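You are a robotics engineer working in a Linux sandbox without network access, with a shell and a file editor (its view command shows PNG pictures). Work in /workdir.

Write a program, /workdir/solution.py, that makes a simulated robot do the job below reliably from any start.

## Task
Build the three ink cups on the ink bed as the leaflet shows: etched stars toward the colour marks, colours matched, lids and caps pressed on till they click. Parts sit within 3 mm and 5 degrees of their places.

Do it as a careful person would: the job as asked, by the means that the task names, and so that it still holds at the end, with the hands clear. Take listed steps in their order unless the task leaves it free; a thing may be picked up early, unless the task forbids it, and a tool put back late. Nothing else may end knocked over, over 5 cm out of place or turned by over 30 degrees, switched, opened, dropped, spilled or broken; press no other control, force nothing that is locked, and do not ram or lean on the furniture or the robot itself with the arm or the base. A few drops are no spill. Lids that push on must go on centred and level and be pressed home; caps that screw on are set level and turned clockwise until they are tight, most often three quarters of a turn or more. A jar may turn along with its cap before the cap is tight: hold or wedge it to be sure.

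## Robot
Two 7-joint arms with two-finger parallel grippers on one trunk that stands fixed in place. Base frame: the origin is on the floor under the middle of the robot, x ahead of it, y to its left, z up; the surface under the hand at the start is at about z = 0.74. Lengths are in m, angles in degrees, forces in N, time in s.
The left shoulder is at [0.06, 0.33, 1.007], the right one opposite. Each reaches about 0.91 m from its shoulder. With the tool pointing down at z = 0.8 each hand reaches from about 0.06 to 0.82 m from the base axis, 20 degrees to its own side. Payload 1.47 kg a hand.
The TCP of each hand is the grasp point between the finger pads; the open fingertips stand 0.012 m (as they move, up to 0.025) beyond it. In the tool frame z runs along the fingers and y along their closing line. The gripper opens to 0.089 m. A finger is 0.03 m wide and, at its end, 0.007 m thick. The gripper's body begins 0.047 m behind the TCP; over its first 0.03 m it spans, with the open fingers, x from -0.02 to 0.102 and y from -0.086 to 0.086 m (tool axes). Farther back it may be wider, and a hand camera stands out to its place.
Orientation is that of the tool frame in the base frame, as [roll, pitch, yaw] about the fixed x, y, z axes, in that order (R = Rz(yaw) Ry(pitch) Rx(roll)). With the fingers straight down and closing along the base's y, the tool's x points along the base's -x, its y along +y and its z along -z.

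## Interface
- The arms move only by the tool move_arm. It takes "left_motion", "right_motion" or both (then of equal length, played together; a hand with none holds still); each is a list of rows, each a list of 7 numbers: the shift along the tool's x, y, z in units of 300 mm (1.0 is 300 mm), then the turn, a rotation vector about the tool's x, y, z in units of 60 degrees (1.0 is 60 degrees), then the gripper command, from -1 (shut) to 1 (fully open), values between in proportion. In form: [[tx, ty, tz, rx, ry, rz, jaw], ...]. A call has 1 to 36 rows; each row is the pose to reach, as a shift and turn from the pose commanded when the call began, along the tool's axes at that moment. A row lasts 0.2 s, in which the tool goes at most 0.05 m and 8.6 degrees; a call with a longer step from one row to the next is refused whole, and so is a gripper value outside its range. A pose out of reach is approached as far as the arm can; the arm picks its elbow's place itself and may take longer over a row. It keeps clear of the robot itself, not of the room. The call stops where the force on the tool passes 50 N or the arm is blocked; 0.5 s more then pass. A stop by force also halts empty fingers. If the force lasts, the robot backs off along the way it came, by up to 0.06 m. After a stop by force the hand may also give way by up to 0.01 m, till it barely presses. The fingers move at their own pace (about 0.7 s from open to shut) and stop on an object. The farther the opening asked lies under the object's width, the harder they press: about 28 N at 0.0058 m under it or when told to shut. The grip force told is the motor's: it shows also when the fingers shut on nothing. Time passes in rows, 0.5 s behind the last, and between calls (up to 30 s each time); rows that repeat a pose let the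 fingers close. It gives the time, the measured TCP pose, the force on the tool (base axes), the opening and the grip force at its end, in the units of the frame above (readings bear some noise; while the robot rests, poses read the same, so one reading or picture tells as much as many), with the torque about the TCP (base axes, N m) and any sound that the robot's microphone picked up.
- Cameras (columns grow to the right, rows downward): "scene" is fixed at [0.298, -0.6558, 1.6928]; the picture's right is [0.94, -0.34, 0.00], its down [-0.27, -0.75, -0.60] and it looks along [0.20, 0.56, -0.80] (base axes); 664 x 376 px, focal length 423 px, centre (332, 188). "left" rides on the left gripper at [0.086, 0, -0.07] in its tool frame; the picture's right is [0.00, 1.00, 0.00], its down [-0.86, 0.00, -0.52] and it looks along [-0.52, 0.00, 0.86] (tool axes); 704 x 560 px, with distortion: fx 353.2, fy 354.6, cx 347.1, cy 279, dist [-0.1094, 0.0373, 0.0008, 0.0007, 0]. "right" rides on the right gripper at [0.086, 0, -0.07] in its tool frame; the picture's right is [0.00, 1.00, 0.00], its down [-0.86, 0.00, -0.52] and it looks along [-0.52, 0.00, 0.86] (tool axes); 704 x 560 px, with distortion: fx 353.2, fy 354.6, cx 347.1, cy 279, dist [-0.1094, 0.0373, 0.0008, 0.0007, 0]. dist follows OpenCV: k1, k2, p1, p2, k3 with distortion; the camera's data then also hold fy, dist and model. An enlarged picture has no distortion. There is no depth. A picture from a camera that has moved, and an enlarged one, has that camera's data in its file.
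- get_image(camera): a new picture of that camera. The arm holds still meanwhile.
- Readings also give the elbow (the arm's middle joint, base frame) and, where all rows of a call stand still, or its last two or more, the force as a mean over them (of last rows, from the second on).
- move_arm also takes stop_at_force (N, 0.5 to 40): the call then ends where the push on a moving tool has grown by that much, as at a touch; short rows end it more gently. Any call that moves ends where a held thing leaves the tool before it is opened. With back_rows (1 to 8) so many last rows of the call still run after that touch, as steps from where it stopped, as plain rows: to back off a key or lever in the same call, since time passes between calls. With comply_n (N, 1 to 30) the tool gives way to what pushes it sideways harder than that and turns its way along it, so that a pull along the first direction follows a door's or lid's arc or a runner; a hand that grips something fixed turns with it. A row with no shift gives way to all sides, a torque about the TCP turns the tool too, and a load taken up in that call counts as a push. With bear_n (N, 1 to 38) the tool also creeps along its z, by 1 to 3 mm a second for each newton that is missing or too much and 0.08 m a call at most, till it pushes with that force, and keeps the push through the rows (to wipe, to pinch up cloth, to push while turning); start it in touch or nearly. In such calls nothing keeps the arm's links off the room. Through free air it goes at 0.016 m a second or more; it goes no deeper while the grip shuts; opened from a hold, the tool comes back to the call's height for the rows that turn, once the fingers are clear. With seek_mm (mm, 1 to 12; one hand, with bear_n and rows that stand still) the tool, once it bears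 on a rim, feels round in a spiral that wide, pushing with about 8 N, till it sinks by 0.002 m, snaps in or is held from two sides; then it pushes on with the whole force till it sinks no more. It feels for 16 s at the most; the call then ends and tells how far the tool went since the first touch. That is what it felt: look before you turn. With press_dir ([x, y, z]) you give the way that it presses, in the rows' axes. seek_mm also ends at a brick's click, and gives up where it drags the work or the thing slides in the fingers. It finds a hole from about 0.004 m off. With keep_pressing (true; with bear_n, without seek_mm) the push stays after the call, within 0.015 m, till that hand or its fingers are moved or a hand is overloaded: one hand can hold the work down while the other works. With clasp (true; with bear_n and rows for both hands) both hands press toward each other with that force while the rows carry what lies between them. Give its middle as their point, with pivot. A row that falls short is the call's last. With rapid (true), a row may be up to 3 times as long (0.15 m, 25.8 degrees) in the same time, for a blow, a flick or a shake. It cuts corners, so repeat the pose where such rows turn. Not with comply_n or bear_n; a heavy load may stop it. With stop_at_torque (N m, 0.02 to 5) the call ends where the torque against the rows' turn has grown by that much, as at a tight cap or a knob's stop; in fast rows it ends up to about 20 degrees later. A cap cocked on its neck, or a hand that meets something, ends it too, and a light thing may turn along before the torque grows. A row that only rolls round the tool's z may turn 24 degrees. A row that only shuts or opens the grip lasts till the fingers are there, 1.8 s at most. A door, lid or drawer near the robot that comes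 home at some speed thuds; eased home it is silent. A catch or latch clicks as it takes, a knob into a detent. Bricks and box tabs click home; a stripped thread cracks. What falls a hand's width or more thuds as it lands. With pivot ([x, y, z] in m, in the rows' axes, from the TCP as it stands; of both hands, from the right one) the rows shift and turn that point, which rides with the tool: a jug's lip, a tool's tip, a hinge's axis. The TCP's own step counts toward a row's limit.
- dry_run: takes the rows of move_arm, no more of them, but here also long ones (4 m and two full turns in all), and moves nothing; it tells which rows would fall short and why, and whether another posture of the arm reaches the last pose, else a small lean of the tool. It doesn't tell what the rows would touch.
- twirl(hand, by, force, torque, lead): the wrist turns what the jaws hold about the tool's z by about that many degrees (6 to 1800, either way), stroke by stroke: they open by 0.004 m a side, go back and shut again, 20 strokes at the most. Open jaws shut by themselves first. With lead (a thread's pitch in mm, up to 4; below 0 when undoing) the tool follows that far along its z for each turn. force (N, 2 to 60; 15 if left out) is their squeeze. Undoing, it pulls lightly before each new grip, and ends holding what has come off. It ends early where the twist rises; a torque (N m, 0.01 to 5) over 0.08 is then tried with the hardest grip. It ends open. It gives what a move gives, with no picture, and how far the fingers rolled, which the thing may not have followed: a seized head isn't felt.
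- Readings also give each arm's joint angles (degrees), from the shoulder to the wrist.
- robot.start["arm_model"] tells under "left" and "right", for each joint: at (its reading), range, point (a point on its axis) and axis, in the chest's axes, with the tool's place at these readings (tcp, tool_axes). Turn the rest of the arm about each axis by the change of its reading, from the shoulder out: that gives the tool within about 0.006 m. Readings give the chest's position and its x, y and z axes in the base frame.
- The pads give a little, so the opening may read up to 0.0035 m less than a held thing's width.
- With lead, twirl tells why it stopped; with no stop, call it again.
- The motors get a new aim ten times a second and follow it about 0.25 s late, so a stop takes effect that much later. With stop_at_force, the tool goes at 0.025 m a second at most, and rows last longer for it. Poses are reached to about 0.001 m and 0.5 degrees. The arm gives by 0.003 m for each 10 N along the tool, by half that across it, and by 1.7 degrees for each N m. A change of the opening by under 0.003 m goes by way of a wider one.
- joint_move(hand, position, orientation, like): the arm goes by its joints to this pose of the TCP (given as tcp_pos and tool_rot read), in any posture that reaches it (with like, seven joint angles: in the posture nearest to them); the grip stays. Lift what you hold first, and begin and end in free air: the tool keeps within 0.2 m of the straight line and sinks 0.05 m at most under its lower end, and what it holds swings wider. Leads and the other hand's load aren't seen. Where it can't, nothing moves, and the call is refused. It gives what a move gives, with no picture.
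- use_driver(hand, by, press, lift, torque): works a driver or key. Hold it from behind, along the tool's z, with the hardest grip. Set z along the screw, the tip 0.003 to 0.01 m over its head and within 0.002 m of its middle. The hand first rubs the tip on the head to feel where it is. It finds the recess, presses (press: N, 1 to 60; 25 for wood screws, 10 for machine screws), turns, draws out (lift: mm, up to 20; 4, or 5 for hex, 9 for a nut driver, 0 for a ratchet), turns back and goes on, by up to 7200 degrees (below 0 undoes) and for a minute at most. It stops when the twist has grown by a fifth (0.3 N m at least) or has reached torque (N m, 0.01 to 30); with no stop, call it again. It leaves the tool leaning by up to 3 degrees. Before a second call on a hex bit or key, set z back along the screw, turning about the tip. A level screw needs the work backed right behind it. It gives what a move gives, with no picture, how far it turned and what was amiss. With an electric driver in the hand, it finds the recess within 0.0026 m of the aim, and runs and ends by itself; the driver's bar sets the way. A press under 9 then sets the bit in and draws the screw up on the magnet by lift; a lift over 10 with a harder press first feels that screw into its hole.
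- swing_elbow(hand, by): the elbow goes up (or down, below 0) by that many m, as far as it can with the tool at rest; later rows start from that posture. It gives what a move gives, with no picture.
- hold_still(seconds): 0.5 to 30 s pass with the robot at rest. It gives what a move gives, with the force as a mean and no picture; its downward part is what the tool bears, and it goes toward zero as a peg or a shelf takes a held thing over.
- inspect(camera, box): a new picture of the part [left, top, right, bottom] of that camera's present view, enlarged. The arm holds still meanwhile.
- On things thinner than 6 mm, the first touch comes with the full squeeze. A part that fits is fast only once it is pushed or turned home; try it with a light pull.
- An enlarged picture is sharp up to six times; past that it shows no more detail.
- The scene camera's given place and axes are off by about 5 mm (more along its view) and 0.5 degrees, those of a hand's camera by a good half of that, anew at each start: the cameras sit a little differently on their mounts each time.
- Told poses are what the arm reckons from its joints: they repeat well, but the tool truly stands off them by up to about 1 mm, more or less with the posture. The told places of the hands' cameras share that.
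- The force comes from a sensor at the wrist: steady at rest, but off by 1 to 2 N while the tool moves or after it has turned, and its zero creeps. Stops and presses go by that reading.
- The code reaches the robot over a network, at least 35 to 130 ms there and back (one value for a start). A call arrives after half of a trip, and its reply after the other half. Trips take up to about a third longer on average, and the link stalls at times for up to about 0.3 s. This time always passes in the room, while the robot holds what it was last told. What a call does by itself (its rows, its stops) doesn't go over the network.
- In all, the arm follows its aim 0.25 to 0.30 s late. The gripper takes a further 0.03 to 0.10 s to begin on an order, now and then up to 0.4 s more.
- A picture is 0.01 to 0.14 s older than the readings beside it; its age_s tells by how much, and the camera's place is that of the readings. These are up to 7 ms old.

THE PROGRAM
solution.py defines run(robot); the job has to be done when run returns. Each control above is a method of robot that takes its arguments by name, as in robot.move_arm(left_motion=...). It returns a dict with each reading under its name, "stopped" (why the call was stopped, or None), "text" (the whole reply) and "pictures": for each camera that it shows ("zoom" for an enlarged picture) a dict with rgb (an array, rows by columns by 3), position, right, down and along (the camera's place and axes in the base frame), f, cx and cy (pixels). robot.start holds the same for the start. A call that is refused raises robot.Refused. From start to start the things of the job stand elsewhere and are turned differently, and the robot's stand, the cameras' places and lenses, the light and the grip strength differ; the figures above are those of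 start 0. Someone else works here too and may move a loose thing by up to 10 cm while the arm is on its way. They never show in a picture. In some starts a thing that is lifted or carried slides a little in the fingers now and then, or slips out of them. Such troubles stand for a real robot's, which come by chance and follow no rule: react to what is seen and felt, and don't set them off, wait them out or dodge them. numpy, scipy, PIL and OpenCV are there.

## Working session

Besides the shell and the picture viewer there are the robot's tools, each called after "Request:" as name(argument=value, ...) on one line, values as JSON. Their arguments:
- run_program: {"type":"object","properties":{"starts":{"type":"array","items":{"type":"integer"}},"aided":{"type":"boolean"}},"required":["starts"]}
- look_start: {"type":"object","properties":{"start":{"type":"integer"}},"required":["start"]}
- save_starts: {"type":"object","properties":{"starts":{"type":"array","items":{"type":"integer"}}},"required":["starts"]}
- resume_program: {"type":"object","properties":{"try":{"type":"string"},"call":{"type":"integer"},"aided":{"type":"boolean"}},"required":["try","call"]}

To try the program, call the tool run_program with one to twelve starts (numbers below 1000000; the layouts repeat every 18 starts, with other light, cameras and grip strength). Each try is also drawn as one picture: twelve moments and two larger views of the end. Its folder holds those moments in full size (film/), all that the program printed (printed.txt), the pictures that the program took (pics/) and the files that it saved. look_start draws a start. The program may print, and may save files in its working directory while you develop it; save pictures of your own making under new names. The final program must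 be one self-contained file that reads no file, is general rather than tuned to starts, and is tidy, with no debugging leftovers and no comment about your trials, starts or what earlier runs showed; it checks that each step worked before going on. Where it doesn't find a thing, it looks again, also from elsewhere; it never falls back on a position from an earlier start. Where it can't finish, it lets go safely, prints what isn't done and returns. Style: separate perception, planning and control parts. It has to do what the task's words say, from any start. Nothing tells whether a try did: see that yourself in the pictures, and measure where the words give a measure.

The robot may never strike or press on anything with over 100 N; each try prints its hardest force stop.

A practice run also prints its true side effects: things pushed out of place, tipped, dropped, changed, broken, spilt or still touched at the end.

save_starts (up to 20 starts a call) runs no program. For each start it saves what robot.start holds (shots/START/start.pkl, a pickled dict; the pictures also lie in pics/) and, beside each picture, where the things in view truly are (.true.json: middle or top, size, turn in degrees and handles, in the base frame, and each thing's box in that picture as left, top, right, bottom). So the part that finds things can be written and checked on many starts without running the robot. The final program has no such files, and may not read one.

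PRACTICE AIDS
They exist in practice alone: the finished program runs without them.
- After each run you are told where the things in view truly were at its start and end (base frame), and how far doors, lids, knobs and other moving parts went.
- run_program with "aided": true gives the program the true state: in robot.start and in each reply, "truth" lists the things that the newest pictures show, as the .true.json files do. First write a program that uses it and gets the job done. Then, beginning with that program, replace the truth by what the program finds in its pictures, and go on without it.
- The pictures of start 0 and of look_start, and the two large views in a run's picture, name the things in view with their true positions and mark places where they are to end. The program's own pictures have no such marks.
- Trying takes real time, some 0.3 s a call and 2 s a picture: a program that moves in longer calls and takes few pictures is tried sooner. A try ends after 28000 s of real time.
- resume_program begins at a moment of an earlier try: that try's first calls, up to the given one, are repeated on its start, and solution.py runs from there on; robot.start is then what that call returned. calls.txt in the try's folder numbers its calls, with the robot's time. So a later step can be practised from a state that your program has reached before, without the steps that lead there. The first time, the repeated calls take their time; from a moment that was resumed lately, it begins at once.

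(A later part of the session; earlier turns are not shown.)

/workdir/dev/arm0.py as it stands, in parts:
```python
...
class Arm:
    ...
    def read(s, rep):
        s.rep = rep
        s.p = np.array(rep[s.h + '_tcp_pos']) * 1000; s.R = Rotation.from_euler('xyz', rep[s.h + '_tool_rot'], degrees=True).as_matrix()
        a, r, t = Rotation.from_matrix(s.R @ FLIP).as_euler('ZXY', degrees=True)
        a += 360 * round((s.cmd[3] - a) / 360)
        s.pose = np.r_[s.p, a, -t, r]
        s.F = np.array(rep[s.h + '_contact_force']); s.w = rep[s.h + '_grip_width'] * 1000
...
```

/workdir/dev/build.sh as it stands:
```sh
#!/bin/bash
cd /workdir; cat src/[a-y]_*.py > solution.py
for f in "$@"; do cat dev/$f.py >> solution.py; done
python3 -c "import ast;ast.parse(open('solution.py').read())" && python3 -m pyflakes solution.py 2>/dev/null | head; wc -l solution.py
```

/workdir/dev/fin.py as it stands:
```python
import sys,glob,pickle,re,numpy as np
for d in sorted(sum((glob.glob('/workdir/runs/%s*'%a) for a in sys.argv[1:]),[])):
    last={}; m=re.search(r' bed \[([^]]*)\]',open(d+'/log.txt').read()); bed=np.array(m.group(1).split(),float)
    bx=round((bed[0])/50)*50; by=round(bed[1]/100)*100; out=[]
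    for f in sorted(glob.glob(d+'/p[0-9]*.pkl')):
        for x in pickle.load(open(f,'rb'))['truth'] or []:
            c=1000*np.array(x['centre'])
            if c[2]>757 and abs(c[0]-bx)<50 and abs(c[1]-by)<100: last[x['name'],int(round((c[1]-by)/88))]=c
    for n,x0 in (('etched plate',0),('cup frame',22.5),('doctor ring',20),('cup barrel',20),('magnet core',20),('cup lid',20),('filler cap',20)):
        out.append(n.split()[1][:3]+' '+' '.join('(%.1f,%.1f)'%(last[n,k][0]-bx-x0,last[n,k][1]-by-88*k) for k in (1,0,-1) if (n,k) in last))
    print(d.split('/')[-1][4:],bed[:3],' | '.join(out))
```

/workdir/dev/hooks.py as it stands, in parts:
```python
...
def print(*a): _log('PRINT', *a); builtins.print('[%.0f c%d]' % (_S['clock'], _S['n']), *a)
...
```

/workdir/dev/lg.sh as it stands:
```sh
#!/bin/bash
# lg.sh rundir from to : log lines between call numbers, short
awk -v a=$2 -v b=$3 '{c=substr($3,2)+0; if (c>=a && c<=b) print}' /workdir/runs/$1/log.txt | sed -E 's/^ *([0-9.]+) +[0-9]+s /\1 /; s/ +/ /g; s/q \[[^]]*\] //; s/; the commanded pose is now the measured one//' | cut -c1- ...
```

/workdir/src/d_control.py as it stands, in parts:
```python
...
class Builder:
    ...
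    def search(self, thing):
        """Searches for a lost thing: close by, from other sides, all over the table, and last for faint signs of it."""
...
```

```bash
cd /workdir; cat > dev/t50.py <<'E'
import re,glob,numpy as np
for r in sorted(glob.glob('/workdir/runs/0[23]*/log.txt')):
    L=open(r).read().split('\n'); slip=False
    if int(r.split('/')[3][:3])>33: continue
    for l in L:
        if 'SLIP' in l or 'FORCED' in l: slip=True
        if 'INSERTED' in l: slip=False
        m=re.search(r'FIND (.*) from \[([^]]*)\] at \[([^]]*)\] slant (\d+)',l)
        if m and not slip:
            a,b=(np.array(m.group(k).split(),float) for k in (2,3)); d=np.linalg.norm((a-b)[:2])
            sh=lambda p:min(np.hypot(p[0]-60,p[1]-s*330) for s in (1,-1))
            if d>40: print(r.split('/')[3],m.group(1),a[:2],b[:2],'d%.0f'%d,'shoulder %.0f -> %.0f'%(sh(a),sh(b)),'base %.0f -> %.0f'%(np.hypot(*a[:2]),np.hypot(*b[:2])))
E
python3 dev/t50.py; ls -d runs/02[5-8]* runs/033* | wc -l
```

```text
025_start0 plate [438.4 101.4] [475.  148.7] d60 shoulder 442 -> 453 base 450 -> 498
025_start4 plate [387.  150.9] [357.6 202. ] d59 shoulder 373 -> 324 base 415 -> 411
026_start11 plate [888.9 271.4] [936.4 305.4] d58 shoulder 831 -> 877 base 929 -> 985
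026_start12 plate [440.3 246.1] [388.  217.2] d60 shoulder 389 -> 347 base 504 -> 445
026_start14 core [ 393.2 -206.3] [ 323.2 -199.6] d70 shoulder 355 -> 294 base 444 -> 380
026_start8 yellow barrel [789.3 220.5] [758.2 131. ] d95 shoulder 737 -> 726 base 820 -> 769
027_start20 frame [ 800.8 -131.7] [826.6 -73.9] d63 shoulder 767 -> 808 base 812 -> 830
027_start25 plate [562.4 293.6] [489.8 298. ] d73 shoulder 504 -> 431 base 634 -> 573
028_start29 plate [464.7 162.6] [398.5 208.3] d80 shoulder 438 -> 360 base 492 -> 450
028_start31 plate [629.6 329.1] [666.6 384.6] d67 shoulder 570 -> 609 base 710 -> 770
028_start33 ring [771.4 133.2] [675.1 130. ] d96 shoulder 738 -> 647 base 783 -> 688
033_start102 cap [759.8 161. ] [708.8 201.6] d65 shoulder 720 -> 661 base 777 -> 737
38
```

```bash
cd /workdir; dev/build.sh hooks; rm -rf /tmp/src_037; cp -r src /tmp/src_037; cd dev; OMP_NUM_THREADS=1 timeout 500 python3 t29.py 1 9 11 13 | cut -c1-330
```

```text
2431 solution.py
1 (21) plR0/17:56 plL10/18:37 plL50>50/10:17 plL0/25:38 frR20>20(17)/22:68[r2s] frL30/24:63[r3s] riL20/20:45 riL10/25:30 riL10/24:17 baL28/20:49 baL10/26:38 baL20/17:42 coL10/17:41 coR10/19:41 coR10/20:26 liR20/28:18 liR10/25:40 liR10/27:31 caR20/27:33[r2s] caR10/20:65 caR10/27:19
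9 (23) plL0>0/11:17 plR0/20:37 plL10/25:36 plL42>42/13:30 plL0/13:58 frR10/11:74[4s] riR0/14:45 riL10/19:45 riL10/20:45 baL0>0/12:14 baR0/15:45 baL10/25:48 baL10/21:27 coR0/22:35[4s] coR0/24:14 coR0/25:14 liR20/25:19 liR0/27:64 liR0/18:65 caR0/30:20[r2s] caR0/27:28 caR42>42/6:14 caR0/16:105
11 (19) plR10/24:17 plL10/29:37 plL35/19:53 frR10/10:73 riL10/17:58 riL0/24:31 riL0/26:45 baL10/35:14 baL0/19:53 baL0/16:46 coR10/25:14 coR10/27:38 coR10/22:14 liR10/25:35 liR10/18:66 liR10/22:43 caR10/30:27 caR10/27:40 caR0/25:34
13 (19) plR0/16:37 plL0/23:36 plL0/29:30 frL10/10:77 riR0/13:45 riL0/16:55 riL0/24:20 baL10/30:48 baL10/27:43 baL10/13:62 coR10/29:32 coR10/23:39 coR0/18:29 liR10/34:44[r2s] liR10/19:57 liR20/17:77 caR10/25:19 caR10/28:20 caR0/24:32
```

Request:
run_program(starts=[110,111,112,113,114,115,116,117,118,119,120,121], aided=true)

```text
start 110: the program ran to its end; ended at 954 s after 425 calls; force stops 0; side effects: none; picture: runs/037_start110/film.png
truly, at the start (base frame, m): etched plate middle [0.424, 0.366, 0.745], turned -173.0 degrees; etched plate middle [0.643, 0.206, 0.745], turned -154.0 degrees; etched plate middle [0.519, 0.083, 0.745], turned -12.0 degrees; cup frame middle [0.801, -0.131, 0.75], turned -92.0 degrees; doctor ring middle [0.744, 0.158, 0.746], turned 28.0 degrees; doctor ring middle [0.89, 0.328, 0.746], turned 42.0 degrees; doctor ring middle [0.534, 0.377, 0.746], turned 101.0 degrees; cup barrel middle [0.872, 0.21, 0.761], turned 57.0 degrees; cup barrel middle [0.62, 0.431, 0.761], turned 122.0 degrees; cup barrel middle [0.703, 0.321, 0.761], turned -73.0 degrees; magnet core middle [0.563, -0.321, 0.767], turned 41.0 degrees; magnet core middle [0.557, -0.131, 0.767], turned -85.0 degrees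; magnet core middle [0.651, -0.336, 0.767], turned 92.0 degrees; cup lid middle [0.656, -0.424, 0.755], turned 20.0 degrees; cup lid middle [0.465, -0.101, 0.755], turned 11.0 degrees; cup lid middle [0.511, -0.56, 0.755], turned -148.0 degrees
truly, at the end (base frame, m): etched plate middle [0.65, -0.012, 0.761], turned -90.0 degrees; etched plate middle [0.65, -0.099, 0.761], turned -90.0 degrees; etched plate middle [0.65, -0.188, 0.761], turned -90.0 degrees; cup frame middle [0.673, -0.1, 0.777], turned -90.0 degrees; doctor ring middle [0.67, -0.1, 0.772], turned 19.0 degrees; doctor ring middle [0.671, -0.012, 0.772], turned 34.0 degrees; doctor ring middle [0.669, -0.189, 0.772], turned 61.0 degrees; cup barrel middle [0.671, -0.012, 0.793], turned 35.0 degrees; cup barrel middle [0.67, -0.1, 0.793], turned 87.0 degrees; cup barrel middle [0.669, -0.189, 0.793], turned -124.0 degrees; magnet core middle [0.672, -0.012, 0.801], turned -84.0 degrees; magnet core middle [0.67, -0.1, 0.801], turned 107.0 degrees; cup lid middle [0.671, -0.012, 0.824], turned 55.0 degrees; cup lid middle [0.67, -0.1, 0.824], turned 1.0 degrees; cup lid middle [0.669, -0.189, 0.824], turned -97.0 degrees; filler cap middle [0.671, -0.012, 0.841], turned -93.0 degrees
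[954 c425] All three ink cups are built.

start 111: the program ran to its end; ended at 776 s after 379 calls; force stops 0; side effects: none; picture: runs/037_start111/film.png
truly, at the start (base frame, m): etched plate middle [0.578, 0.528, 0.745], turned 124.0 degrees; etched plate middle [0.481, 0.379, 0.745], turned 67.0 degrees; etched plate middle [0.407, 0.171, 0.745], turned -169.0 degrees; cup frame middle [0.798, 0.103, 0.75], turned -90.0 degrees; doctor ring middle [0.538, 0.196, 0.746], turned 20.0 degrees; doctor ring middle [0.633, 0.385, 0.746], turned 7.0 degrees; doctor ring middle [0.9, 0.456, 0.746], turned 166.0 degrees; cup barrel middle [0.727, 0.575, 0.761], turned 57.0 degrees; cup barrel middle [0.733, 0.378, 0.761], turned -117.0 degrees; cup barrel middle [0.814, 0.315, 0.761], turned -10.0 degrees; magnet core middle [0.632, -0.127, 0.767], turned 119.0 degrees; magnet core middle [0.709, -0.125, 0.767], turned -154.0 degrees; magnet core middle [0.736, -0.296, 0.767], turned 8.0 degrees; cup lid middle [0.526, -0.087, 0.755], turned 12.0 degrees; cup lid middle [0.791, -0.114, 0.755], turned 88.0 degrees; cup lid middle [0.521, -0.179, 0.755], turned -21.0 degrees
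truly, at the end (base frame, m): etched plate middle [0.65, 0.188, 0.761], turned -90.0 degrees; etched plate middle [0.65, 0.1, 0.761], turned -90.0 degrees; etched plate middle [0.65, 0.012, 0.761], turned -90.0 degrees; cup frame middle [0.673, 0.1, 0.777], turned -90.0 degrees; doctor ring middle [0.669, 0.012, 0.772], turned 12.0 degrees; doctor ring middle [0.67, 0.1, 0.772], turned 5.0 degrees; doctor ring middle [0.67, 0.188, 0.772], turned 133.0 degrees; cup barrel middle [0.67, 0.188, 0.793], turned 23.0 degrees; cup barrel middle [0.669, 0.1, 0.793], turned -140.0 degrees; cup barrel middle [0.67, 0.012, 0.793], turned -38.0 degrees; magnet core middle [0.67, 0.1, 0.801], turned -137.0 degrees; cup lid middle [0.67, 0.188, 0.824], turned 25.0 degrees; cup lid middle [0.669, 0.1, 0.824], turned 104.0 degrees; cup lid middle [0.67, 0.012, 0.824], turned 3.0 degrees; filler cap middle [0.67, 0.012, 0.841], turned 4.0 degrees; filler cap middle [0.67, 0.188, 0.841], turned -165.0 degrees
[262 c129] Trying again: the fingers met something over the ring.
[776 c379] All three ink cups are built.

start 112: the program ran to its end; ended at 758 s after 363 calls; force stops 0; side effects: none; picture: runs/037_start112/film.png
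truly, at the start (base frame, m): etched plate middle [0.604, 0.379, 0.745], turned -84.0 degrees; etched plate middle [0.369, 0.308, 0.745], turned -79.0 degrees; etched plate middle [0.386, 0.15, 0.745], turned -66.0 degrees; cup frame middle [0.785, -0.166, 0.75], turned -86.0 degrees; doctor ring middle [0.594, 0.123, 0.746], turned 6.0 degrees; doctor ring middle [0.608, 0.261, 0.746], turned -150.0 degrees; doctor ring middle [0.842, 0.286, 0.746], turned -180.0 degrees; cup barrel middle [0.522, -0.053, 0.761], turned 174.0 degrees; cup barrel middle [0.829, 0.424, 0.761], turned 156.0 degrees; cup barrel middle [0.861, 0.155, 0.761], turned -149.0 degrees; magnet core middle [0.558, -0.228, 0.767], turned -8.0 degrees; magnet core middle [0.456, -0.343, 0.767], turned -10.0 degrees; magnet core middle [0.429, -0.557, 0.767], turned -112.0 degrees; cup lid middle [0.551, -0.393, 0.755], turned -86.0 degrees; cup lid middle [0.478, -0.138, 0.755], turned -91.0 degrees; cup lid middle [0.726, -0.471, 0.755], turned 166.0 degrees
truly, at the end (base frame, m): etched plate middle [0.65, -0.1, 0.761], turned -90.0 degrees; etched plate middle [0.65, -0.012, 0.761], turned -90.0 degrees; etched plate middle [0.65, -0.188, 0.761], turned -90.0 degrees; cup frame middle [0.673, -0.099, 0.777], turned -90.0 degrees; doctor ring middle [0.67, -0.188, 0.772], turned -11.0 degrees; doctor ring middle [0.669, -0.1, 0.772], turned -154.0 degrees; doctor ring middle [0.67, -0.012, 0.772], turned 176.0 degrees; cup barrel middle [0.671, -0.012, 0.793], turned 167.0 degrees; cup barrel middle [0.669, -0.101, 0.793], turned 117.0 degrees; cup barrel middle [0.67, -0.188, 0.793], turned -178.0 degrees; magnet core middle [0.671, -0.012, 0.801], turned 2.0 degrees; cup lid middle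 [0.671, -0.012, 0.824], turned -55.0 degrees; cup lid middle [0.669, -0.101, 0.824], turned -89.0 degrees; cup lid middle [0.67, -0.188, 0.824], turned -165.0 degrees
[758 c363] All three ink cups are built.

start 113: the program ran to its end; ended at 850 s after 378 calls; force stops 0; side effects: none; picture: runs/037_start113/film.png
truly, at the start (base frame, m): etched plate middle [0.583, 0.344, 0.745], turned -171.0 degrees; etched plate middle [0.577, 0.165, 0.745], turned 114.0 degrees; etched plate middle [0.367, 0.159, 0.745], turned -168.0 degrees; cup frame middle [0.798, -0.1, 0.75], turned -90.0 degrees; doctor ring middle [0.662, 0.295, 0.746], turned -96.0 degrees; doctor ring middle [0.755, 0.353, 0.746], turned 14.0 degrees; doctor ring middle [0.767, 0.173, 0.746], turned 32.0 degrees; cup barrel middle [0.388, 0.292, 0.761], turned 26.0 degrees; cup barrel middle [0.743, 0.272, 0.761], turned 151.0 degrees; cup barrel middle [0.535, 0.011, 0.761], turned -13.0 degrees; magnet core middle [0.605, -0.459, 0.767], turned 80.0 degrees; magnet core middle [0.704, -0.552, 0.767], turned -89.0 degrees; magnet core middle [0.472, -0.18, 0.767], turned 87.0 degrees; cup lid middle [0.796, -0.349, 0.755], turned -150.0 degrees; cup lid middle [0.525, -0.107, 0.755], turned -16.0 degrees; cup lid middle [0.44, -0.396, 0.755], turned 73.0 degrees
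truly, at the end (base frame, m): etched plate middle [0.65, -0.1, 0.761], turned -90.0 degrees; etched plate middle [0.651, -0.187, 0.761], turned -90.0 degrees; etched plate middle [0.65, -0.012, 0.761], turned -90.0 degrees; cup frame middle [0.673, -0.1, 0.777], turned -90.0 degrees; doctor ring middle [0.67, -0.188, 0.772], turned -146.0 degrees; doctor ring middle [0.67, -0.011, 0.772], turned -32.0 degrees; doctor ring middle [0.669, -0.1, 0.772], turned 24.0 degrees; cup barrel middle [0.67, -0.011, 0.793], turned 115.0 degrees; cup barrel middle [0.669, -0.1, 0.793], turned 123.0 degrees; cup barrel middle [0.67, -0.188, 0.793], turned -38.0 degrees; magnet core middle [0.671, -0.011, 0.801], turned 99.0 degrees; cup lid middle [0.67, -0.011, 0.824], turned -121.0 degrees; cup lid middle [0.669, -0.1, 0.824], turned -16.0 degrees; cup lid middle [0.67, -0.188, 0.824], turned 92.0 degrees; filler cap middle [0.669, -0.1, 0.841], turned 176.0 degrees; filler cap middle [0.67, -0.011, 0.841], turned -90.0 degrees
[850 c378] All three ink cups are built.

start 114: the program ran to its end; ended at 856 s after 388 calls; force stops 0; side effects: none; picture: runs/037_start114/film.png
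truly, at the start (base frame, m): etched plate middle [0.39, 0.419, 0.745], turned -6.0 degrees; etched plate middle [0.579, 0.305, 0.745], turned 85.0 degrees; etched plate middle [0.461, 0.15, 0.745], turned -153.0 degrees; cup frame middle [0.771, 0.019, 0.75], turned -91.0 degrees; doctor ring middle [0.428, 0.308, 0.746], turned -175.0 degrees; doctor ring middle [0.678, 0.345, 0.746], turned 94.0 degrees; doctor ring middle [0.745, 0.484, 0.746], turned 51.0 degrees; cup barrel middle [0.838, 0.405, 0.761], turned -161.0 degrees; cup barrel middle [0.714, 0.232, 0.761], turned -127.0 degrees; cup barrel middle [0.752, 0.343, 0.761], turned 17.0 degrees; magnet core middle [0.452, 0.007, 0.767], turned 45.0 degrees; magnet core middle [0.516, -0.186, 0.767], turned 1.0 degrees; magnet core middle [0.736, -0.254, 0.767], turned -170.0 degrees; cup lid middle [0.602, -0.49, 0.755], turned 164.0 degrees; cup lid middle [0.84, -0.287, 0.755], turned -86.0 degrees; cup lid middle [0.642, -0.373, 0.755], turned 74.0 degrees
truly, at the end (base frame, m): etched plate middle [0.65, 0.001, 0.761], turned -90.0 degrees; etched plate middle [0.65, 0.088, 0.761], turned -90.0 degrees; etched plate middle [0.65, -0.088, 0.761], turned -90.0 degrees; cup frame middle [0.673, 0.0, 0.777], turned -90.0 degrees; doctor ring middle [0.67, 0.0, 0.772], turned -168.0 degrees; doctor ring middle [0.671, -0.089, 0.772], turned 79.0 degrees; doctor ring middle [0.67, 0.088, 0.772], turned 36.0 degrees; cup barrel middle [0.67, 0.089, 0.793], turned -179.0 degrees; cup barrel middle [0.67, 0.0, 0.793], turned -142.0 degrees; cup barrel middle [0.671, -0.088, 0.793], turned -13.0 degrees; cup lid middle [0.67, 0.089, 0.824], turned -151.0 degrees; cup lid middle [0.67, 0.0, 0.824],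 turned -56.0 degrees; cup lid middle [0.671, -0.088, 0.824], turned 103.0 degrees; filler cap middle [0.67, 0.089, 0.841], turned 134.0 degrees; filler cap middle [0.67, 0.0, 0.841], turned -119.0 degrees; filler cap middle [0.671, -0.088, 0.841], turned -119.0 degrees
[195 c88] Trying again: the fingers met something over the plate.
[526 c232] Trying again: the core slipped out of the fingers.
[856 c388] All three ink cups are built.

start 115: the program ran to its end; ended at 816 s after 382 calls; force stops 0; side effects: none; picture: runs/037_start115/film.png
truly, at the start (base frame, m): etched plate middle [0.426, 0.309, 0.745], turned 28.0 degrees; etched plate middle [0.562, 0.294, 0.745], turned 107.0 degrees; etched plate middle [0.685, 0.527, 0.745], turned -15.0 degrees; cup frame middle [0.798, 0.0, 0.75], turned -90.0 degrees; doctor ring middle [0.448, 0.094, 0.746], turned -118.0 degrees; doctor ring middle [0.63, 0.392, 0.746], turned -95.0 degrees; doctor ring middle [0.517, 0.462, 0.746], turned 19.0 degrees; cup barrel middle [0.814, 0.201, 0.761], turned 15.0 degrees; cup barrel middle [0.749, 0.336, 0.761], turned -111.0 degrees; cup barrel middle [0.928, 0.345, 0.761], turned 4.0 degrees; magnet core middle [0.65, -0.473, 0.767], turned -46.0 degrees; magnet core middle [0.702, -0.358, 0.767], turned -48.0 degrees; magnet core middle [0.7, -0.233, 0.767], turned 16.0 degrees; cup lid middle [0.364, -0.383, 0.755], turned -5.0 degrees; cup lid middle [0.439, -0.198, 0.755], turned 158.0 degrees; cup lid middle [0.904, -0.413, 0.755], turned 79.0 degrees
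truly, at the end (base frame, m): etched plate middle [0.65, 0.0, 0.761], turned -90.0 degrees; etched plate middle [0.65, 0.088, 0.761], turned -90.0 degrees; etched plate middle [0.651, -0.088, 0.761], turned -90.0 degrees; cup frame middle [0.673, 0.001, 0.777], turned -90.0 degrees; doctor ring middle [0.67, -0.088, 0.772], turned -145.0 degrees; doctor ring middle [0.671, 0.0, 0.772], turned -101.0 degrees; doctor ring middle [0.67, 0.089, 0.772], turned -13.0 degrees; cup barrel middle [0.67, 0.089, 0.793], turned -5.0 degrees; cup barrel middle [0.672, 0.0, 0.793], turned -127.0 degrees; cup barrel middle [0.67, -0.089, 0.793], turned -41.0 degrees; cup lid middle [0.67, 0.089, 0.824], turned -89.0 degrees; cup lid middle [0.672, 0.0, 0.824], turned 168.0 degrees; cup lid middle [0.67, -0.089, 0.824], turned 109.0 degrees; filler cap middle [0.67, 0.089, 0.841], turned -169.0 degrees; filler cap middle [0.67, -0.089, 0.841], turned 63.0 degrees; filler cap middle [0.672, 0.0, 0.841], turned -20.0 degrees
[816 c382] All three ink cups are built.

start 116: the program ran to its end; ended at 738 s after 348 calls; force stops 0; side effects: none; picture: runs/037_start116/film.png
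truly, at the start (base frame, m): etched plate middle [0.656, 0.4, 0.745], turned -76.0 degrees; etched plate middle [0.561, 0.24, 0.745], turned 75.0 degrees; etched plate middle [0.491, 0.149, 0.745], turned -95.0 degrees; cup frame middle [0.783, -0.184, 0.75], turned -83.0 degrees; doctor ring middle [0.38, 0.111, 0.746], turned 173.0 degrees; doctor ring middle [0.489, 0.03, 0.746], turned 164.0 degrees; doctor ring middle [0.45, 0.426, 0.746], turned 112.0 degrees; cup barrel middle [0.443, 0.338, 0.761], turned -38.0 degrees; cup barrel middle [0.793, 0.326, 0.761], turned 24.0 degrees; cup barrel middle [0.79, 0.22, 0.761], turned 172.0 degrees; magnet core middle [0.366, -0.388, 0.767], turned -14.0 degrees; magnet core middle [0.551, -0.056, 0.767], turned -51.0 degrees; magnet core middle [0.539, -0.482, 0.767], turned 47.0 degrees; cup lid middle [0.659, -0.445, 0.755], turned 136.0 degrees; cup lid middle [0.562, -0.363, 0.755], turned 112.0 degrees; cup lid middle [0.399, -0.251, 0.755], turned 112.0 degrees
truly, at the end (base frame, m): etched plate middle [0.65, -0.1, 0.761], turned -90.0 degrees; etched plate middle [0.65, -0.012, 0.761], turned -90.0 degrees; etched plate middle [0.65, -0.188, 0.761], turned -90.0 degrees; cup frame middle [0.672, -0.1, 0.777], turned -90.0 degrees; doctor ring middle [0.669, -0.1, 0.772], turned 125.0 degrees; doctor ring middle [0.668, -0.189, 0.772], turned 146.0 degrees; doctor ring middle [0.669, -0.013, 0.772], turned 71.0 degrees; cup barrel middle [0.668, -0.012, 0.793], turned -68.0 degrees; cup barrel middle [0.669, -0.099, 0.793], turned -9.0 degrees; cup barrel middle [0.669, -0.189, 0.793], turned 150.0 degrees; magnet core middle [0.668, -0.012, 0.801], turned -54.0 degrees; cup lid middle [0.668,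 -0.012, 0.824], turned 172.0 degrees; cup lid middle [0.669, -0.099, 0.824], turned 143.0 degrees; cup lid middle [0.669, -0.189, 0.824], turned 116.0 degrees; filler cap middle [0.669, -0.099, 0.841], turned -111.0 degrees; filler cap middle [0.669, -0.189, 0.841], turned 125.0 degrees
[738 c348] All three ink cups are built.

start 117: the program ran to its end; ended at 1056 s after 458 calls; force stops 0; side effects: none; picture: runs/037_start117/film.png
truly, at the start (base frame, m): etched plate middle [0.479, 0.33, 0.745], turned -113.0 degrees; etched plate middle [0.581, 0.217, 0.745], turned 79.0 degrees; etched plate middle [0.86, 0.215, 0.745], turned -142.0 degrees; cup frame middle [0.807, -0.066, 0.75], turned -101.0 degrees; doctor ring middle [0.512, -0.039, 0.746], turned 88.0 degrees; doctor ring middle [0.755, 0.213, 0.746], turned 80.0 degrees; doctor ring middle [0.692, 0.083, 0.746], turned 120.0 degrees; cup barrel middle [0.603, 0.346, 0.761], turned 121.0 degrees; cup barrel middle [0.696, 0.365, 0.761], turned 67.0 degrees; cup barrel middle [0.355, 0.183, 0.761], turned 129.0 degrees; magnet core middle [0.728, -0.445, 0.767], turned 152.0 degrees; magnet core middle [0.461, -0.58, 0.767], turned -5.0 degrees; magnet core middle [0.539, -0.374, 0.767], turned 83.0 degrees; cup lid middle [0.839, -0.297, 0.755], turned 66.0 degrees; cup lid middle [0.682, -0.315, 0.755], turned -180.0 degrees; cup lid middle [0.447, -0.186, 0.755], turned 178.0 degrees
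truly, at the end (base frame, m): etched plate middle [0.65, -0.1, 0.761], turned -89.0 degrees; etched plate middle [0.65, -0.188, 0.761], turned -90.0 degrees; etched plate middle [0.65, -0.012, 0.761], turned -90.0 degrees; cup frame middle [0.673, -0.1, 0.777], turned -90.0 degrees; doctor ring middle [0.669, -0.188, 0.772], turned 64.0 degrees; doctor ring middle [0.669, -0.099, 0.772], turned 79.0 degrees; doctor ring middle [0.67, -0.013, 0.772], turned -146.0 degrees; cup barrel middle [0.67, -0.012, 0.793], turned 83.0 degrees; cup barrel middle [0.669, -0.099, 0.793], turned 49.0 degrees; cup barrel middle [0.67, -0.188, 0.793], turned 85.0 degrees; cup lid middle [0.67, -0.012, 0.824], turned 86.0 degrees; cup lid middle [0.669, -0.099, 0.824], turned -109.0 degrees; cup lid middle [0.67, -0.188, 0.824], turned 172.0 degrees; filler cap middle [0.67, -0.188, 0.841], turned -58.0 degrees
[139 c63] Trying again: the plate slipped out of the fingers.
[171 c76] Trying again: the fingers met something over the plate.
[335 c147] Trying again: the plate slipped out of the fingers.
[1056 c458] All three ink cups are built.

start 118: the program ran to its end; ended at 890 s after 385 calls; force stops 0; side effects: none; picture: runs/037_start118/film.png
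truly, at the start (base frame, m): etched plate middle [0.598, 0.485, 0.745], turned -120.0 degrees; etched plate middle [0.485, 0.36, 0.745], turned -143.0 degrees; etched plate middle [0.514, -0.053, 0.745], turned 63.0 degrees; cup frame middle [0.829, -0.033, 0.75], turned -83.0 degrees; doctor ring middle [0.461, 0.045, 0.746], turned 71.0 degrees; doctor ring middle [0.544, 0.146, 0.746], turned 120.0 degrees; doctor ring middle [0.641, 0.307, 0.746], turned -149.0 degrees; cup barrel middle [0.715, 0.209, 0.761], turned 48.0 degrees; cup barrel middle [0.715, 0.469, 0.761], turned 78.0 degrees; cup barrel middle [0.793, 0.296, 0.761], turned -96.0 degrees; magnet core middle [0.675, -0.246, 0.767], turned 176.0 degrees; magnet core middle [0.565, -0.26, 0.767], turned -110.0 degrees; magnet core middle [0.722, -0.508, 0.767], turned 21.0 degrees; cup lid middle [0.642, -0.427, 0.755], turned 89.0 degrees; cup lid middle [0.919, -0.271, 0.755], turned 18.0 degrees; cup lid middle [0.805, -0.247, 0.755], turned 19.0 degrees
truly, at the end (base frame, m): etched plate middle [0.65, 0.088, 0.761], turned -90.0 degrees; etched plate middle [0.65, 0.0, 0.761], turned -90.0 degrees; etched plate middle [0.65, -0.088, 0.761], turned -90.0 degrees; cup frame middle [0.673, 0.0, 0.777], turned -90.0 degrees; doctor ring middle [0.67, -0.087, 0.772], turned 56.0 degrees; doctor ring middle [0.671, 0.001, 0.772], turned 151.0 degrees; doctor ring middle [0.67, 0.089, 0.772], turned -166.0 degrees; cup barrel middle [0.67, 0.089, 0.793], turned 43.0 degrees; cup barrel middle [0.671, 0.001, 0.793], turned 40.0 degrees; cup barrel middle [0.671, -0.087, 0.793], turned -130.0 degrees; cup lid middle [0.67, 0.089, 0.824], turned 132.0 degrees; cup lid middle [0.671, 0.001,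 0.824], turned 28.0 degrees; cup lid middle [0.671, -0.087, 0.824], turned 32.0 degrees; filler cap middle [0.671, -0.087, 0.841], turned -97.0 degrees; filler cap middle [0.671, 0.001, 0.841], turned -138.0 degrees; filler cap middle [0.67, 0.089, 0.841], turned -20.0 degrees
[839 c360] Trying again: the cap slipped out of the fingers.
[890 c385] All three ink cups are built.

start 119: the program ran to its end; ended at 695 s after 338 calls; force stops 0; side effects: none; picture: runs/037_start119/film.png
truly, at the start (base frame, m): etched plate middle [0.767, 0.485, 0.745], turned 49.0 degrees; etched plate middle [0.889, 0.271, 0.745], turned -81.0 degrees; etched plate middle [0.464, 0.163, 0.745], turned 65.0 degrees; cup frame middle [0.787, -0.078, 0.75], turned -80.0 degrees; doctor ring middle [0.754, 0.17, 0.746], turned 2.0 degrees; doctor ring middle [0.434, 0.33, 0.746], turned -43.0 degrees; doctor ring middle [0.625, 0.451, 0.746], turned 50.0 degrees; cup barrel middle [0.572, 0.284, 0.761], turned -44.0 degrees; cup barrel middle [0.664, 0.307, 0.761], turned 159.0 degrees; cup barrel middle [0.456, 0.497, 0.761], turned -92.0 degrees; magnet core middle [0.751, -0.498, 0.767], turned 112.0 degrees; magnet core middle [0.752, -0.286, 0.767], turned 172.0 degrees; magnet core middle [0.582, -0.471, 0.767], turned 134.0 degrees; cup lid middle [0.423, -0.208, 0.755], turned 70.0 degrees; cup lid middle [0.561, -0.188, 0.755], turned 99.0 degrees; cup lid middle [0.798, -0.36, 0.755], turned -82.0 degrees
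truly, at the end (base frame, m): etched plate middle [0.65, 0.0, 0.761], turned -89.0 degrees; etched plate middle [0.65, 0.089, 0.761], turned -90.0 degrees; etched plate middle [0.65, -0.088, 0.761], turned -90.0 degrees; cup frame middle [0.673, 0.001, 0.777], turned -90.0 degrees; doctor ring middle [0.67, -0.088, 0.772], turned -4.0 degrees; doctor ring middle [0.67, 0.0, 0.772], turned -48.0 degrees; doctor ring middle [0.669, 0.089, 0.772], turned 14.0 degrees; cup barrel middle [0.67, 0.088, 0.793], turned -54.0 degrees; cup barrel middle [0.67, 0.0, 0.793], turned 127.0 degrees; cup barrel middle [0.67, -0.088, 0.793], turned -154.0 degrees; cup lid middle [0.67, 0.088, 0.824], turned 142.0 degrees; cup lid middle [0.67, 0.0, 0.824], turned 103.0 degrees; cup lid middle [0.67, -0.088, 0.824], turned -57.0 degrees; filler cap middle [0.67, -0.088, 0.841], turned 59.0 degrees; filler cap middle [0.67, 0.088, 0.841], turned 73.0 degrees; filler cap middle [0.67, 0.0, 0.841], turned -59.0 degrees
[695 c338] All three ink cups are built.

start 120: the program ran to its end; ended at 737 s after 371 calls; force stops 0; side effects: none; picture: runs/037_start120/film.png
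truly, at the start (base frame, m): etched plate middle [0.542, 0.345, 0.745], turned -117.0 degrees; etched plate middle [0.48, 0.071, 0.745], turned 56.0 degrees; etched plate middle [0.44, 0.245, 0.745], turned -90.0 degrees; cup frame middle [0.816, -0.024, 0.75], turned -93.0 degrees; doctor ring middle [0.528, -0.109, 0.746], turned -1.0 degrees; doctor ring middle [0.476, 0.513, 0.746], turned 19.0 degrees; doctor ring middle [0.715, 0.289, 0.746], turned 34.0 degrees; cup barrel middle [0.764, 0.366, 0.761], turned 4.0 degrees; cup barrel middle [0.702, 0.47, 0.761], turned -47.0 degrees; cup barrel middle [0.609, 0.199, 0.761], turned -31.0 degrees; magnet core middle [0.499, -0.27, 0.767], turned 84.0 degrees; magnet core middle [0.439, -0.098, 0.767], turned -29.0 degrees; magnet core middle [0.657, -0.311, 0.767], turned 2.0 degrees; cup lid middle [0.61, -0.441, 0.755], turned -148.0 degrees; cup lid middle [0.703, -0.227, 0.755], turned 79.0 degrees; cup lid middle [0.786, -0.465, 0.755], turned -178.0 degrees
truly, at the end (base frame, m): etched plate middle [0.65, 0.088, 0.761], turned -90.0 degrees; etched plate middle [0.65, -0.088, 0.761], turned -90.0 degrees; etched plate middle [0.65, 0.0, 0.761], turned -90.0 degrees; cup frame middle [0.673, 0.0, 0.777], turned -90.0 degrees; doctor ring middle [0.669, -0.087, 0.772], turned -9.0 degrees; doctor ring middle [0.671, 0.088, 0.772], turned -14.0 degrees; doctor ring middle [0.67, -0.001, 0.772], turned 33.0 degrees; cup barrel middle [0.671, 0.088, 0.793], turned -24.0 degrees; cup barrel middle [0.67, 0.0, 0.793], turned -87.0 degrees; cup barrel middle [0.669, -0.088, 0.793], turned -47.0 degrees; magnet core middle [0.671, -0.001, 0.801], turned 31.0 degrees; cup lid middle [0.671, 0.088, 0.824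], turned -99.0 degrees; cup lid middle [0.67, 0.0, 0.824], turned 95.0 degrees; cup lid middle [0.669, -0.088, 0.824], turned -106.0 degrees; filler cap middle [0.669, -0.088, 0.841], turned -36.0 degrees; filler cap middle [0.67, 0.0, 0.841], turned -50.0 degrees
[123 c58] Trying again: the plate slipped out of the fingers.
[596 c296] Trying again: the yellow lid slipped out of the fingers.
[737 c371] All three ink cups are built.

start 121: the program ran to its end; ended at 874 s after 411 calls; force stops 0; side effects: none; picture: runs/037_start121/film.png
truly, at the start (base frame, m): etched plate middle [0.451, 0.377, 0.745], turned 164.0 degrees; etched plate middle [0.63, 0.329, 0.745], turned 109.0 degrees; etched plate middle [0.501, 0.142, 0.745], turned -86.0 degrees; cup frame middle [0.78, 0.018, 0.75], turned -97.0 degrees; doctor ring middle [0.653, 0.222, 0.746], turned 9.0 degrees; doctor ring middle [0.511, -0.038, 0.746], turned 177.0 degrees; doctor ring middle [0.566, 0.498, 0.746], turned -176.0 degrees; cup barrel middle [0.755, 0.225, 0.761], turned 166.0 degrees; cup barrel middle [0.774, 0.307, 0.761], turned 76.0 degrees; cup barrel middle [0.758, 0.445, 0.761], turned 35.0 degrees; magnet core middle [0.642, -0.284, 0.767], turned 82.0 degrees; magnet core middle [0.793, -0.3, 0.767], turned -68.0 degrees; magnet core middle [0.669, -0.378, 0.767], turned 173.0 degrees; cup lid middle [0.783, -0.408, 0.755], turned 68.0 degrees; cup lid middle [0.429, -0.043, 0.755], turned 42.0 degrees; cup lid middle [0.818, -0.212, 0.755], turned 98.0 degrees
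truly, at the end (base frame, m): etched plate middle [0.65, 0.0, 0.761], turned -90.0 degrees; etched plate middle [0.65, 0.088, 0.761], turned -90.0 degrees; etched plate middle [0.65, -0.088, 0.761], turned -89.0 degrees; cup frame middle [0.673, 0.0, 0.777], turned -90.0 degrees; doctor ring middle [0.67, 0.0, 0.772], turned 87.0 degrees; doctor ring middle [0.669, -0.089, 0.772], turned 158.0 degrees; doctor ring middle [0.669, 0.088, 0.772], turned 158.0 degrees; cup barrel middle [0.669, 0.089, 0.793], turned 158.0 degrees; cup barrel middle [0.671, -0.001, 0.793], turned 64.0 degrees; cup barrel middle [0.669, -0.088, 0.793], turned -59.0 degrees; cup lid middle [0.669, 0.089, 0.824], turned 111.0 degrees; cup lid middle [0.671, -0.001, 0.824], turned 31.0 degrees; cup lid middle [0.669, -0.088, 0.824], turned 114.0 degrees; filler cap middle [0.671, -0.001, 0.841], turned -126.0 degrees; filler cap middle [0.669, -0.088, 0.841], turned -138.0 degrees; filler cap middle [0.669, 0.089, 0.841], turned -36.0 degrees
[381 c180] Trying again: the yellow barrel did not go home.
[551 c257] Trying again: the core slipped out of the fingers.
[874 c411] All three ink cups are built.
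```

```bash
cd /workdir; python3 dev/fin.py 037 | cut -c1-200; dev/lg.sh 037_start111 124 140 200; echo; dev/lg.sh 037_start114 83 98 200 | grep -v picture
```

```text
start110 [ 650.5 -100.5  755. ] pla (0.0,0.0) (0.0,1.0) (0.0,0.0) | fra (0.5,0.0) | rin (1.0,0.0) (0.0,0.0) (-1.0,-1.0) | bar (1.0,0.0) (0.0,0.0) (-1.0,-1.0) | cor (2.0,0.0) (0.0,0.0) (0.0,-2.0) | lid
start111 [650.1 100.3 755.2] pla (0.0,0.0) (0.0,0.0) (0.0,0.0) | fra (0.5,0.0) | rin (0.0,0.0) (0.0,0.0) (-1.0,0.0) | bar (0.0,0.0) (-1.0,0.0) (0.0,0.0) | cor (0.0,0.0) (0.0,0.0) (0.0,0.0) | lid (0.0,
start112 [650.8 -99.8 756. ] pla (0.0,0.0) (0.0,0.0) (0.0,0.0) | fra (0.5,1.0) | rin (0.0,0.0) (-1.0,0.0) (0.0,0.0) | bar (1.0,0.0) (-1.0,-1.0) (0.0,0.0) | cor (1.0,0.0) (-1.0,0.0) (0.0,-1.0) | lid (1
start113 [ 650.  -100.7  755.4] pla (0.0,0.0) (0.0,0.0) (1.0,1.0) | fra (0.5,0.0) | rin (0.0,1.0) (-1.0,0.0) (0.0,0.0) | bar (0.0,1.0) (-1.0,0.0) (0.0,0.0) | cor (1.0,1.0) (-1.0,-1.0) (1.0,0.0) | lid 
start114 [ 6.501e+02 -3.000e-01  7.555e+02] pla (0.0,0.0) (0.0,1.0) (0.0,0.0) | fra (0.5,0.0) | rin (0.0,0.0) (0.0,0.0) (1.0,-1.0) | bar (0.0,1.0) (0.0,0.0) (1.0,0.0) | cor (0.0,0.0) (-1.0,0.0) (1.0,0
start115 [6.505e+02 1.000e-01 7.558e+02] pla (0.0,0.0) (0.0,0.0) (1.0,0.0) | fra (0.5,1.0) | rin (0.0,1.0) (1.0,0.0) (0.0,0.0) | bar (0.0,1.0) (2.0,0.0) (0.0,-1.0) | cor (1.0,1.0) (2.0,-1.0) (0.0,0.0)
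start116 [649.6 -98.5 754. ] pla (0.0,0.0) (0.0,0.0) (0.0,0.0) | fra (-0.5,0.0) | rin (-1.0,-1.0) (-1.0,0.0) (-2.0,-1.0) | bar (-2.0,0.0) (-1.0,1.0) (-1.0,-1.0) | cor (-2.0,0.0) (-1.0,1.0) (-1.0,-1.0)
start117 [ 650.6 -100.2  755.6] pla (0.0,0.0) (0.0,0.0) (0.0,0.0) | fra (0.5,0.0) | rin (0.0,-1.0) (-1.0,1.0) (-1.0,0.0) | bar (0.0,0.0) (-1.0,1.0) (0.0,0.0) | cor (0.0,0.0) (0.0,1.0) (0.0,0.0) | lid 
start118 [ 6.501e+02 -2.000e-01  7.552e+02] pla (0.0,0.0) (0.0,0.0) (0.0,0.0) | fra (0.5,0.0) | rin (0.0,1.0) (1.0,1.0) (0.0,1.0) | bar (0.0,1.0) (1.0,1.0) (1.0,1.0) | cor (0.0,1.0) (1.0,1.0) (1.0,1.0
start119 [6.492e+02 5.000e-01 7.551e+02] pla (0.0,1.0) (0.0,0.0) (0.0,0.0) | fra (0.5,1.0) | rin (-1.0,1.0) (0.0,0.0) (0.0,0.0) | bar (0.0,0.0) (0.0,0.0) (0.0,0.0) | cor (-1.0,0.0) (0.0,0.0) (0.0,0.0)
start120 [ 6.503e+02 -3.000e-01  7.553e+02] pla (0.0,0.0) (0.0,0.0) (0.0,0.0) | fra (0.5,0.0) | rin (1.0,0.0) (0.0,-1.0) (-1.0,1.0) | bar (1.0,0.0) (0.0,0.0) (-1.0,0.0) | cor (1.0,0.0) (1.0,-1.0) (-2.
start121 [ 6.498e+02 -2.000e-01  7.550e+02] pla (0.0,0.0) (0.0,0.0) (0.0,0.0) | fra (0.5,0.0) | rin (-1.0,0.0) (0.0,0.0) (-1.0,-1.0) | bar (-1.0,1.0) (1.0,-1.0) (-1.0,0.0) | cor (-1.0,1.0) (2.0,0.0) (
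253.8 c124 l 4 [670.8 11.8 877.7 -18.2 0.1 -0.1] dev [-0.6 0. 0.1] w61.7 F [ 0.1 -0.3 0.1] e1148 dt1.5 
253.8 c125 picture 35
253.8 c125 seen ring [670. 12.3 765.2] 0.70 0.0 [ 1.5 -0.4]
253.8 c125 SITS ring True [ 0.8 0.1 -2. 2. -0. -0. ] score 0.75 2.0
253.8 c125 PLAN 0.9s
253.8 c125 take ring [633.2 385.2 739.2] left cost 1.7 pick [633.2 385.2 766.8 0.9 -0. -0. ] put [670.1 100.3 792.8 2. -0. -0. ] the ring of the middle cup slant 0 -> 0 w50
257.9 c126 l 12 [632.7 385.9 851.5 1.1 -0.1 -0.1] dev [-0.5 0.7 -0.4] w61.7 F [0.3 0.1 0.3] e1243 dt4.1 
257.9 c127 picture 36
257.9 c127 seen ring [633.2 385.2 739.2] 0.80 -0.0 [-0.2 -0.2]
259.5 c128 l 4 [633.2 384.7 786.7 1.1 0. 0. ] dev [ 0.2 -0.2 0.2] w61.7 F [ 0.1 -0.1 -0.1] e1222 dt1.6 
261.6 c129 l 7 {'stop_at_force': 4.0} [633.8 385. 773.2 1.1 0. 0.1] dev [0.8 0.1 6.7] w61.7 F [0.5 0.5 1.2] e1216 dt2.1 STOP 
261.6 c129 PRINT Trying again: the fingers met something over the ring.
263.6 c130 l 7 [650.2 386.5 894.9 5.2 9.9 0.1] dev [-0.3 -0.1 0.2] w88.8 F [-0.1 0. 0. ] e1262 dt2.0 
263.6 c131 picture 37
267.1 c132 l 13 [634.8 402.4 894.2 85.3 10. -0.4] dev [ 0.5 -0. -0.5] w88.8 F [-0.3 0.1 -0.2] e1250 dt3.5 
267.1 c133 picture 38
272.5 c134 l 23 [637.1 368.1 894.4 -74.4 9.9 0. ] dev [-0.6 0.1 -0.3] w88.8 F [-0.2 0. -0.2] e1255 dt5.4 
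272.5 c135 picture 39
272.5 c135 FIND ring from [633. 384.9 745.4] at [639.4 442.2 745.7] slant 0 score 0.82 6s [([672, 12, 772], 0), ([639, 442, 746], 0), ([900, 456, 746], 0)]
272.5 c135 PLAN 1.2s
272.5 c135 take ring [639.4 442.2 739.2] left cost 1.8 pick [639.4 442.2 766.8 9.1 0. -0. ] put [670.1 100.3 792.8 2. -0. -0. ] the ring of the middle cup slant 0 -> 0 w50
283.3 c136 l 15 [639.7 441.4 851.6 8.9 -0.2 0. ] dev [ 0.4 -0.9 -0.3] w61.7 F [-0.1 -0.2 0.2] e1232 dt10.8 
283.3 c137 picture 40
283.3 c137 seen ring [639.4 442.2 739.2] 0.80 0.0 [-0.1 0.1]
285.0 c138 l 4 [639.3 442.4 786.7 9.3 -0.1 0. ] dev [0. 0.1 0.3] w61.7 F [0. 0. 0.6] e1211 dt1.7 
287.0 c139 l 7 {'stop_at_force': 4.0} [639.2 442.6 766.2 9.3 -0.1 0. ] dev [-0.1 0.3 -0.2] w61.7 F [ 0.1 0.1 -0.6] e1203 dt2.0 
288.8 c140 l 1 [639.2 442.6 766.5 9.3 -0. -0. ] dev [-0.1 0.3 0.1] w50.2 F [ 0.1 0.1 -0.6] e1203 dt1.8 

188.2 c83 l 4 [648.4 1.5 865.6 0. 0.3 0.2] dev [-0.8 1. 0.8] w67.6 F [ 0. 0. -0.1] e1155 dt1.4 
188.2 c84 seen plate [650.1 -0.3 755.5] 0.89 -0.0 [-0.5 0.1]
188.2 c84 SITS plate True [-0.7 0.1 -0.9 -0.3 0.6 0. ] score 0.91 2.0
188.2 c84 PLAN 0.0s
188.2 c84 take plate [579.5 304.6 739.5] left cost 1.8 pick [579.5 304.6 763.6 -5.5 0. 0. ] put [ 650. 87.7 779.6 -179.9 0. 0. ] the plate of the left cup slant 0 -> 0 w56
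191.0 c85 l 10 [579.5 303.9 847.9 -5.7 0.1 -0.1] dev [ 0. -0.7 -0.7] w67.6 F [-0.1 0.1 -0.5] e1263 dt2.8 
191.0 c86 seen plate [579.5 304.6 739.5] 0.85 0.3 [0.5 0.1]
192.7 c87 l 4 [579.8 304.6 782.1 -5.1 0.1 -0.1] dev [-0.2 -0.1 -0.5] w67.6 F [ 0.4 0.1 -0.1] e1241 dt1.7 
194.6 c88 l 7 {'stop_at_force': 4.0} [580.5 305.2 769. -5.2 0.1 -0.2] dev [0.5 0.5 5.9] w67.6 F [-0.2 0. 0.4] e1235 dt1.9 STOP 
194.6 c88 PRINT Trying again: the fingers met something over the plate.
196.1 c89 l 4 [581. 305.5 854. -5.1 0.2 -0.1] dev [0.5 0.3 0. ] w67.6 F [-0.1 0. -0.4] e1265 dt1.5 
197.5 c90 l 4 [597.4 303.8 893.7 -2.8 9.8 0. ] dev [-0.1 -0.1 0.3] w88.7 F [-0.2 -0.3 0.3] e1281 dt1.4 
200.9 c92 l 13 [584. 322.1 893.5 77.4 9.8 -0.2] dev [0.1 0.2 0.1] w88.7 F [ 1. -0.6 0.2] e1278 dt3.4 
206.3 c94 l 23 [581.6 287.2 893.3 -82.7 10. 0.3] dev [-0.6 -0.1 -0.1] w88.7 F [ 0.6 -0.4 -0.1] e1271 dt5.4 
206.3 c95 FIND plate from [580. 304.8 744.1] at [518.1 271.8 744.5] slant 0 score 0.84 5s [([649, 1, 761], 0), ([518, 273, 745], 0), ([650, -88, 761], 0)]
206.3 c95 PLAN 0.0s
206.3 c95 take plate [518.1 271.8 739.5] left cost 1.7 pick [518.1 271.8 763.6 -6.9 -0. -0. ] put [ 650. 87.7 779.6 -179.9 0. 0. ] the plate of the left cup slant 0 -> 0 w56
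214.9 c96 l 14 [518.2 272. 848.9 -7. -0.1 0.1] dev [0.1 0.2 0.3] w67.6 F [-0.2 -0.1 -0.2] e1287 dt8.6 
214.9 c97 seen plate [518.1 271.8 739.5] 0.85 0.1 [0.2 0.4]
216.5 c98 l 4 [518.1 271.9 782.6 -7. -0.1 0.1] dev [-0.3 -0.2 -0.1] w67.6 F [-0.2 0. -0.1] e1266 dt1.6 
```

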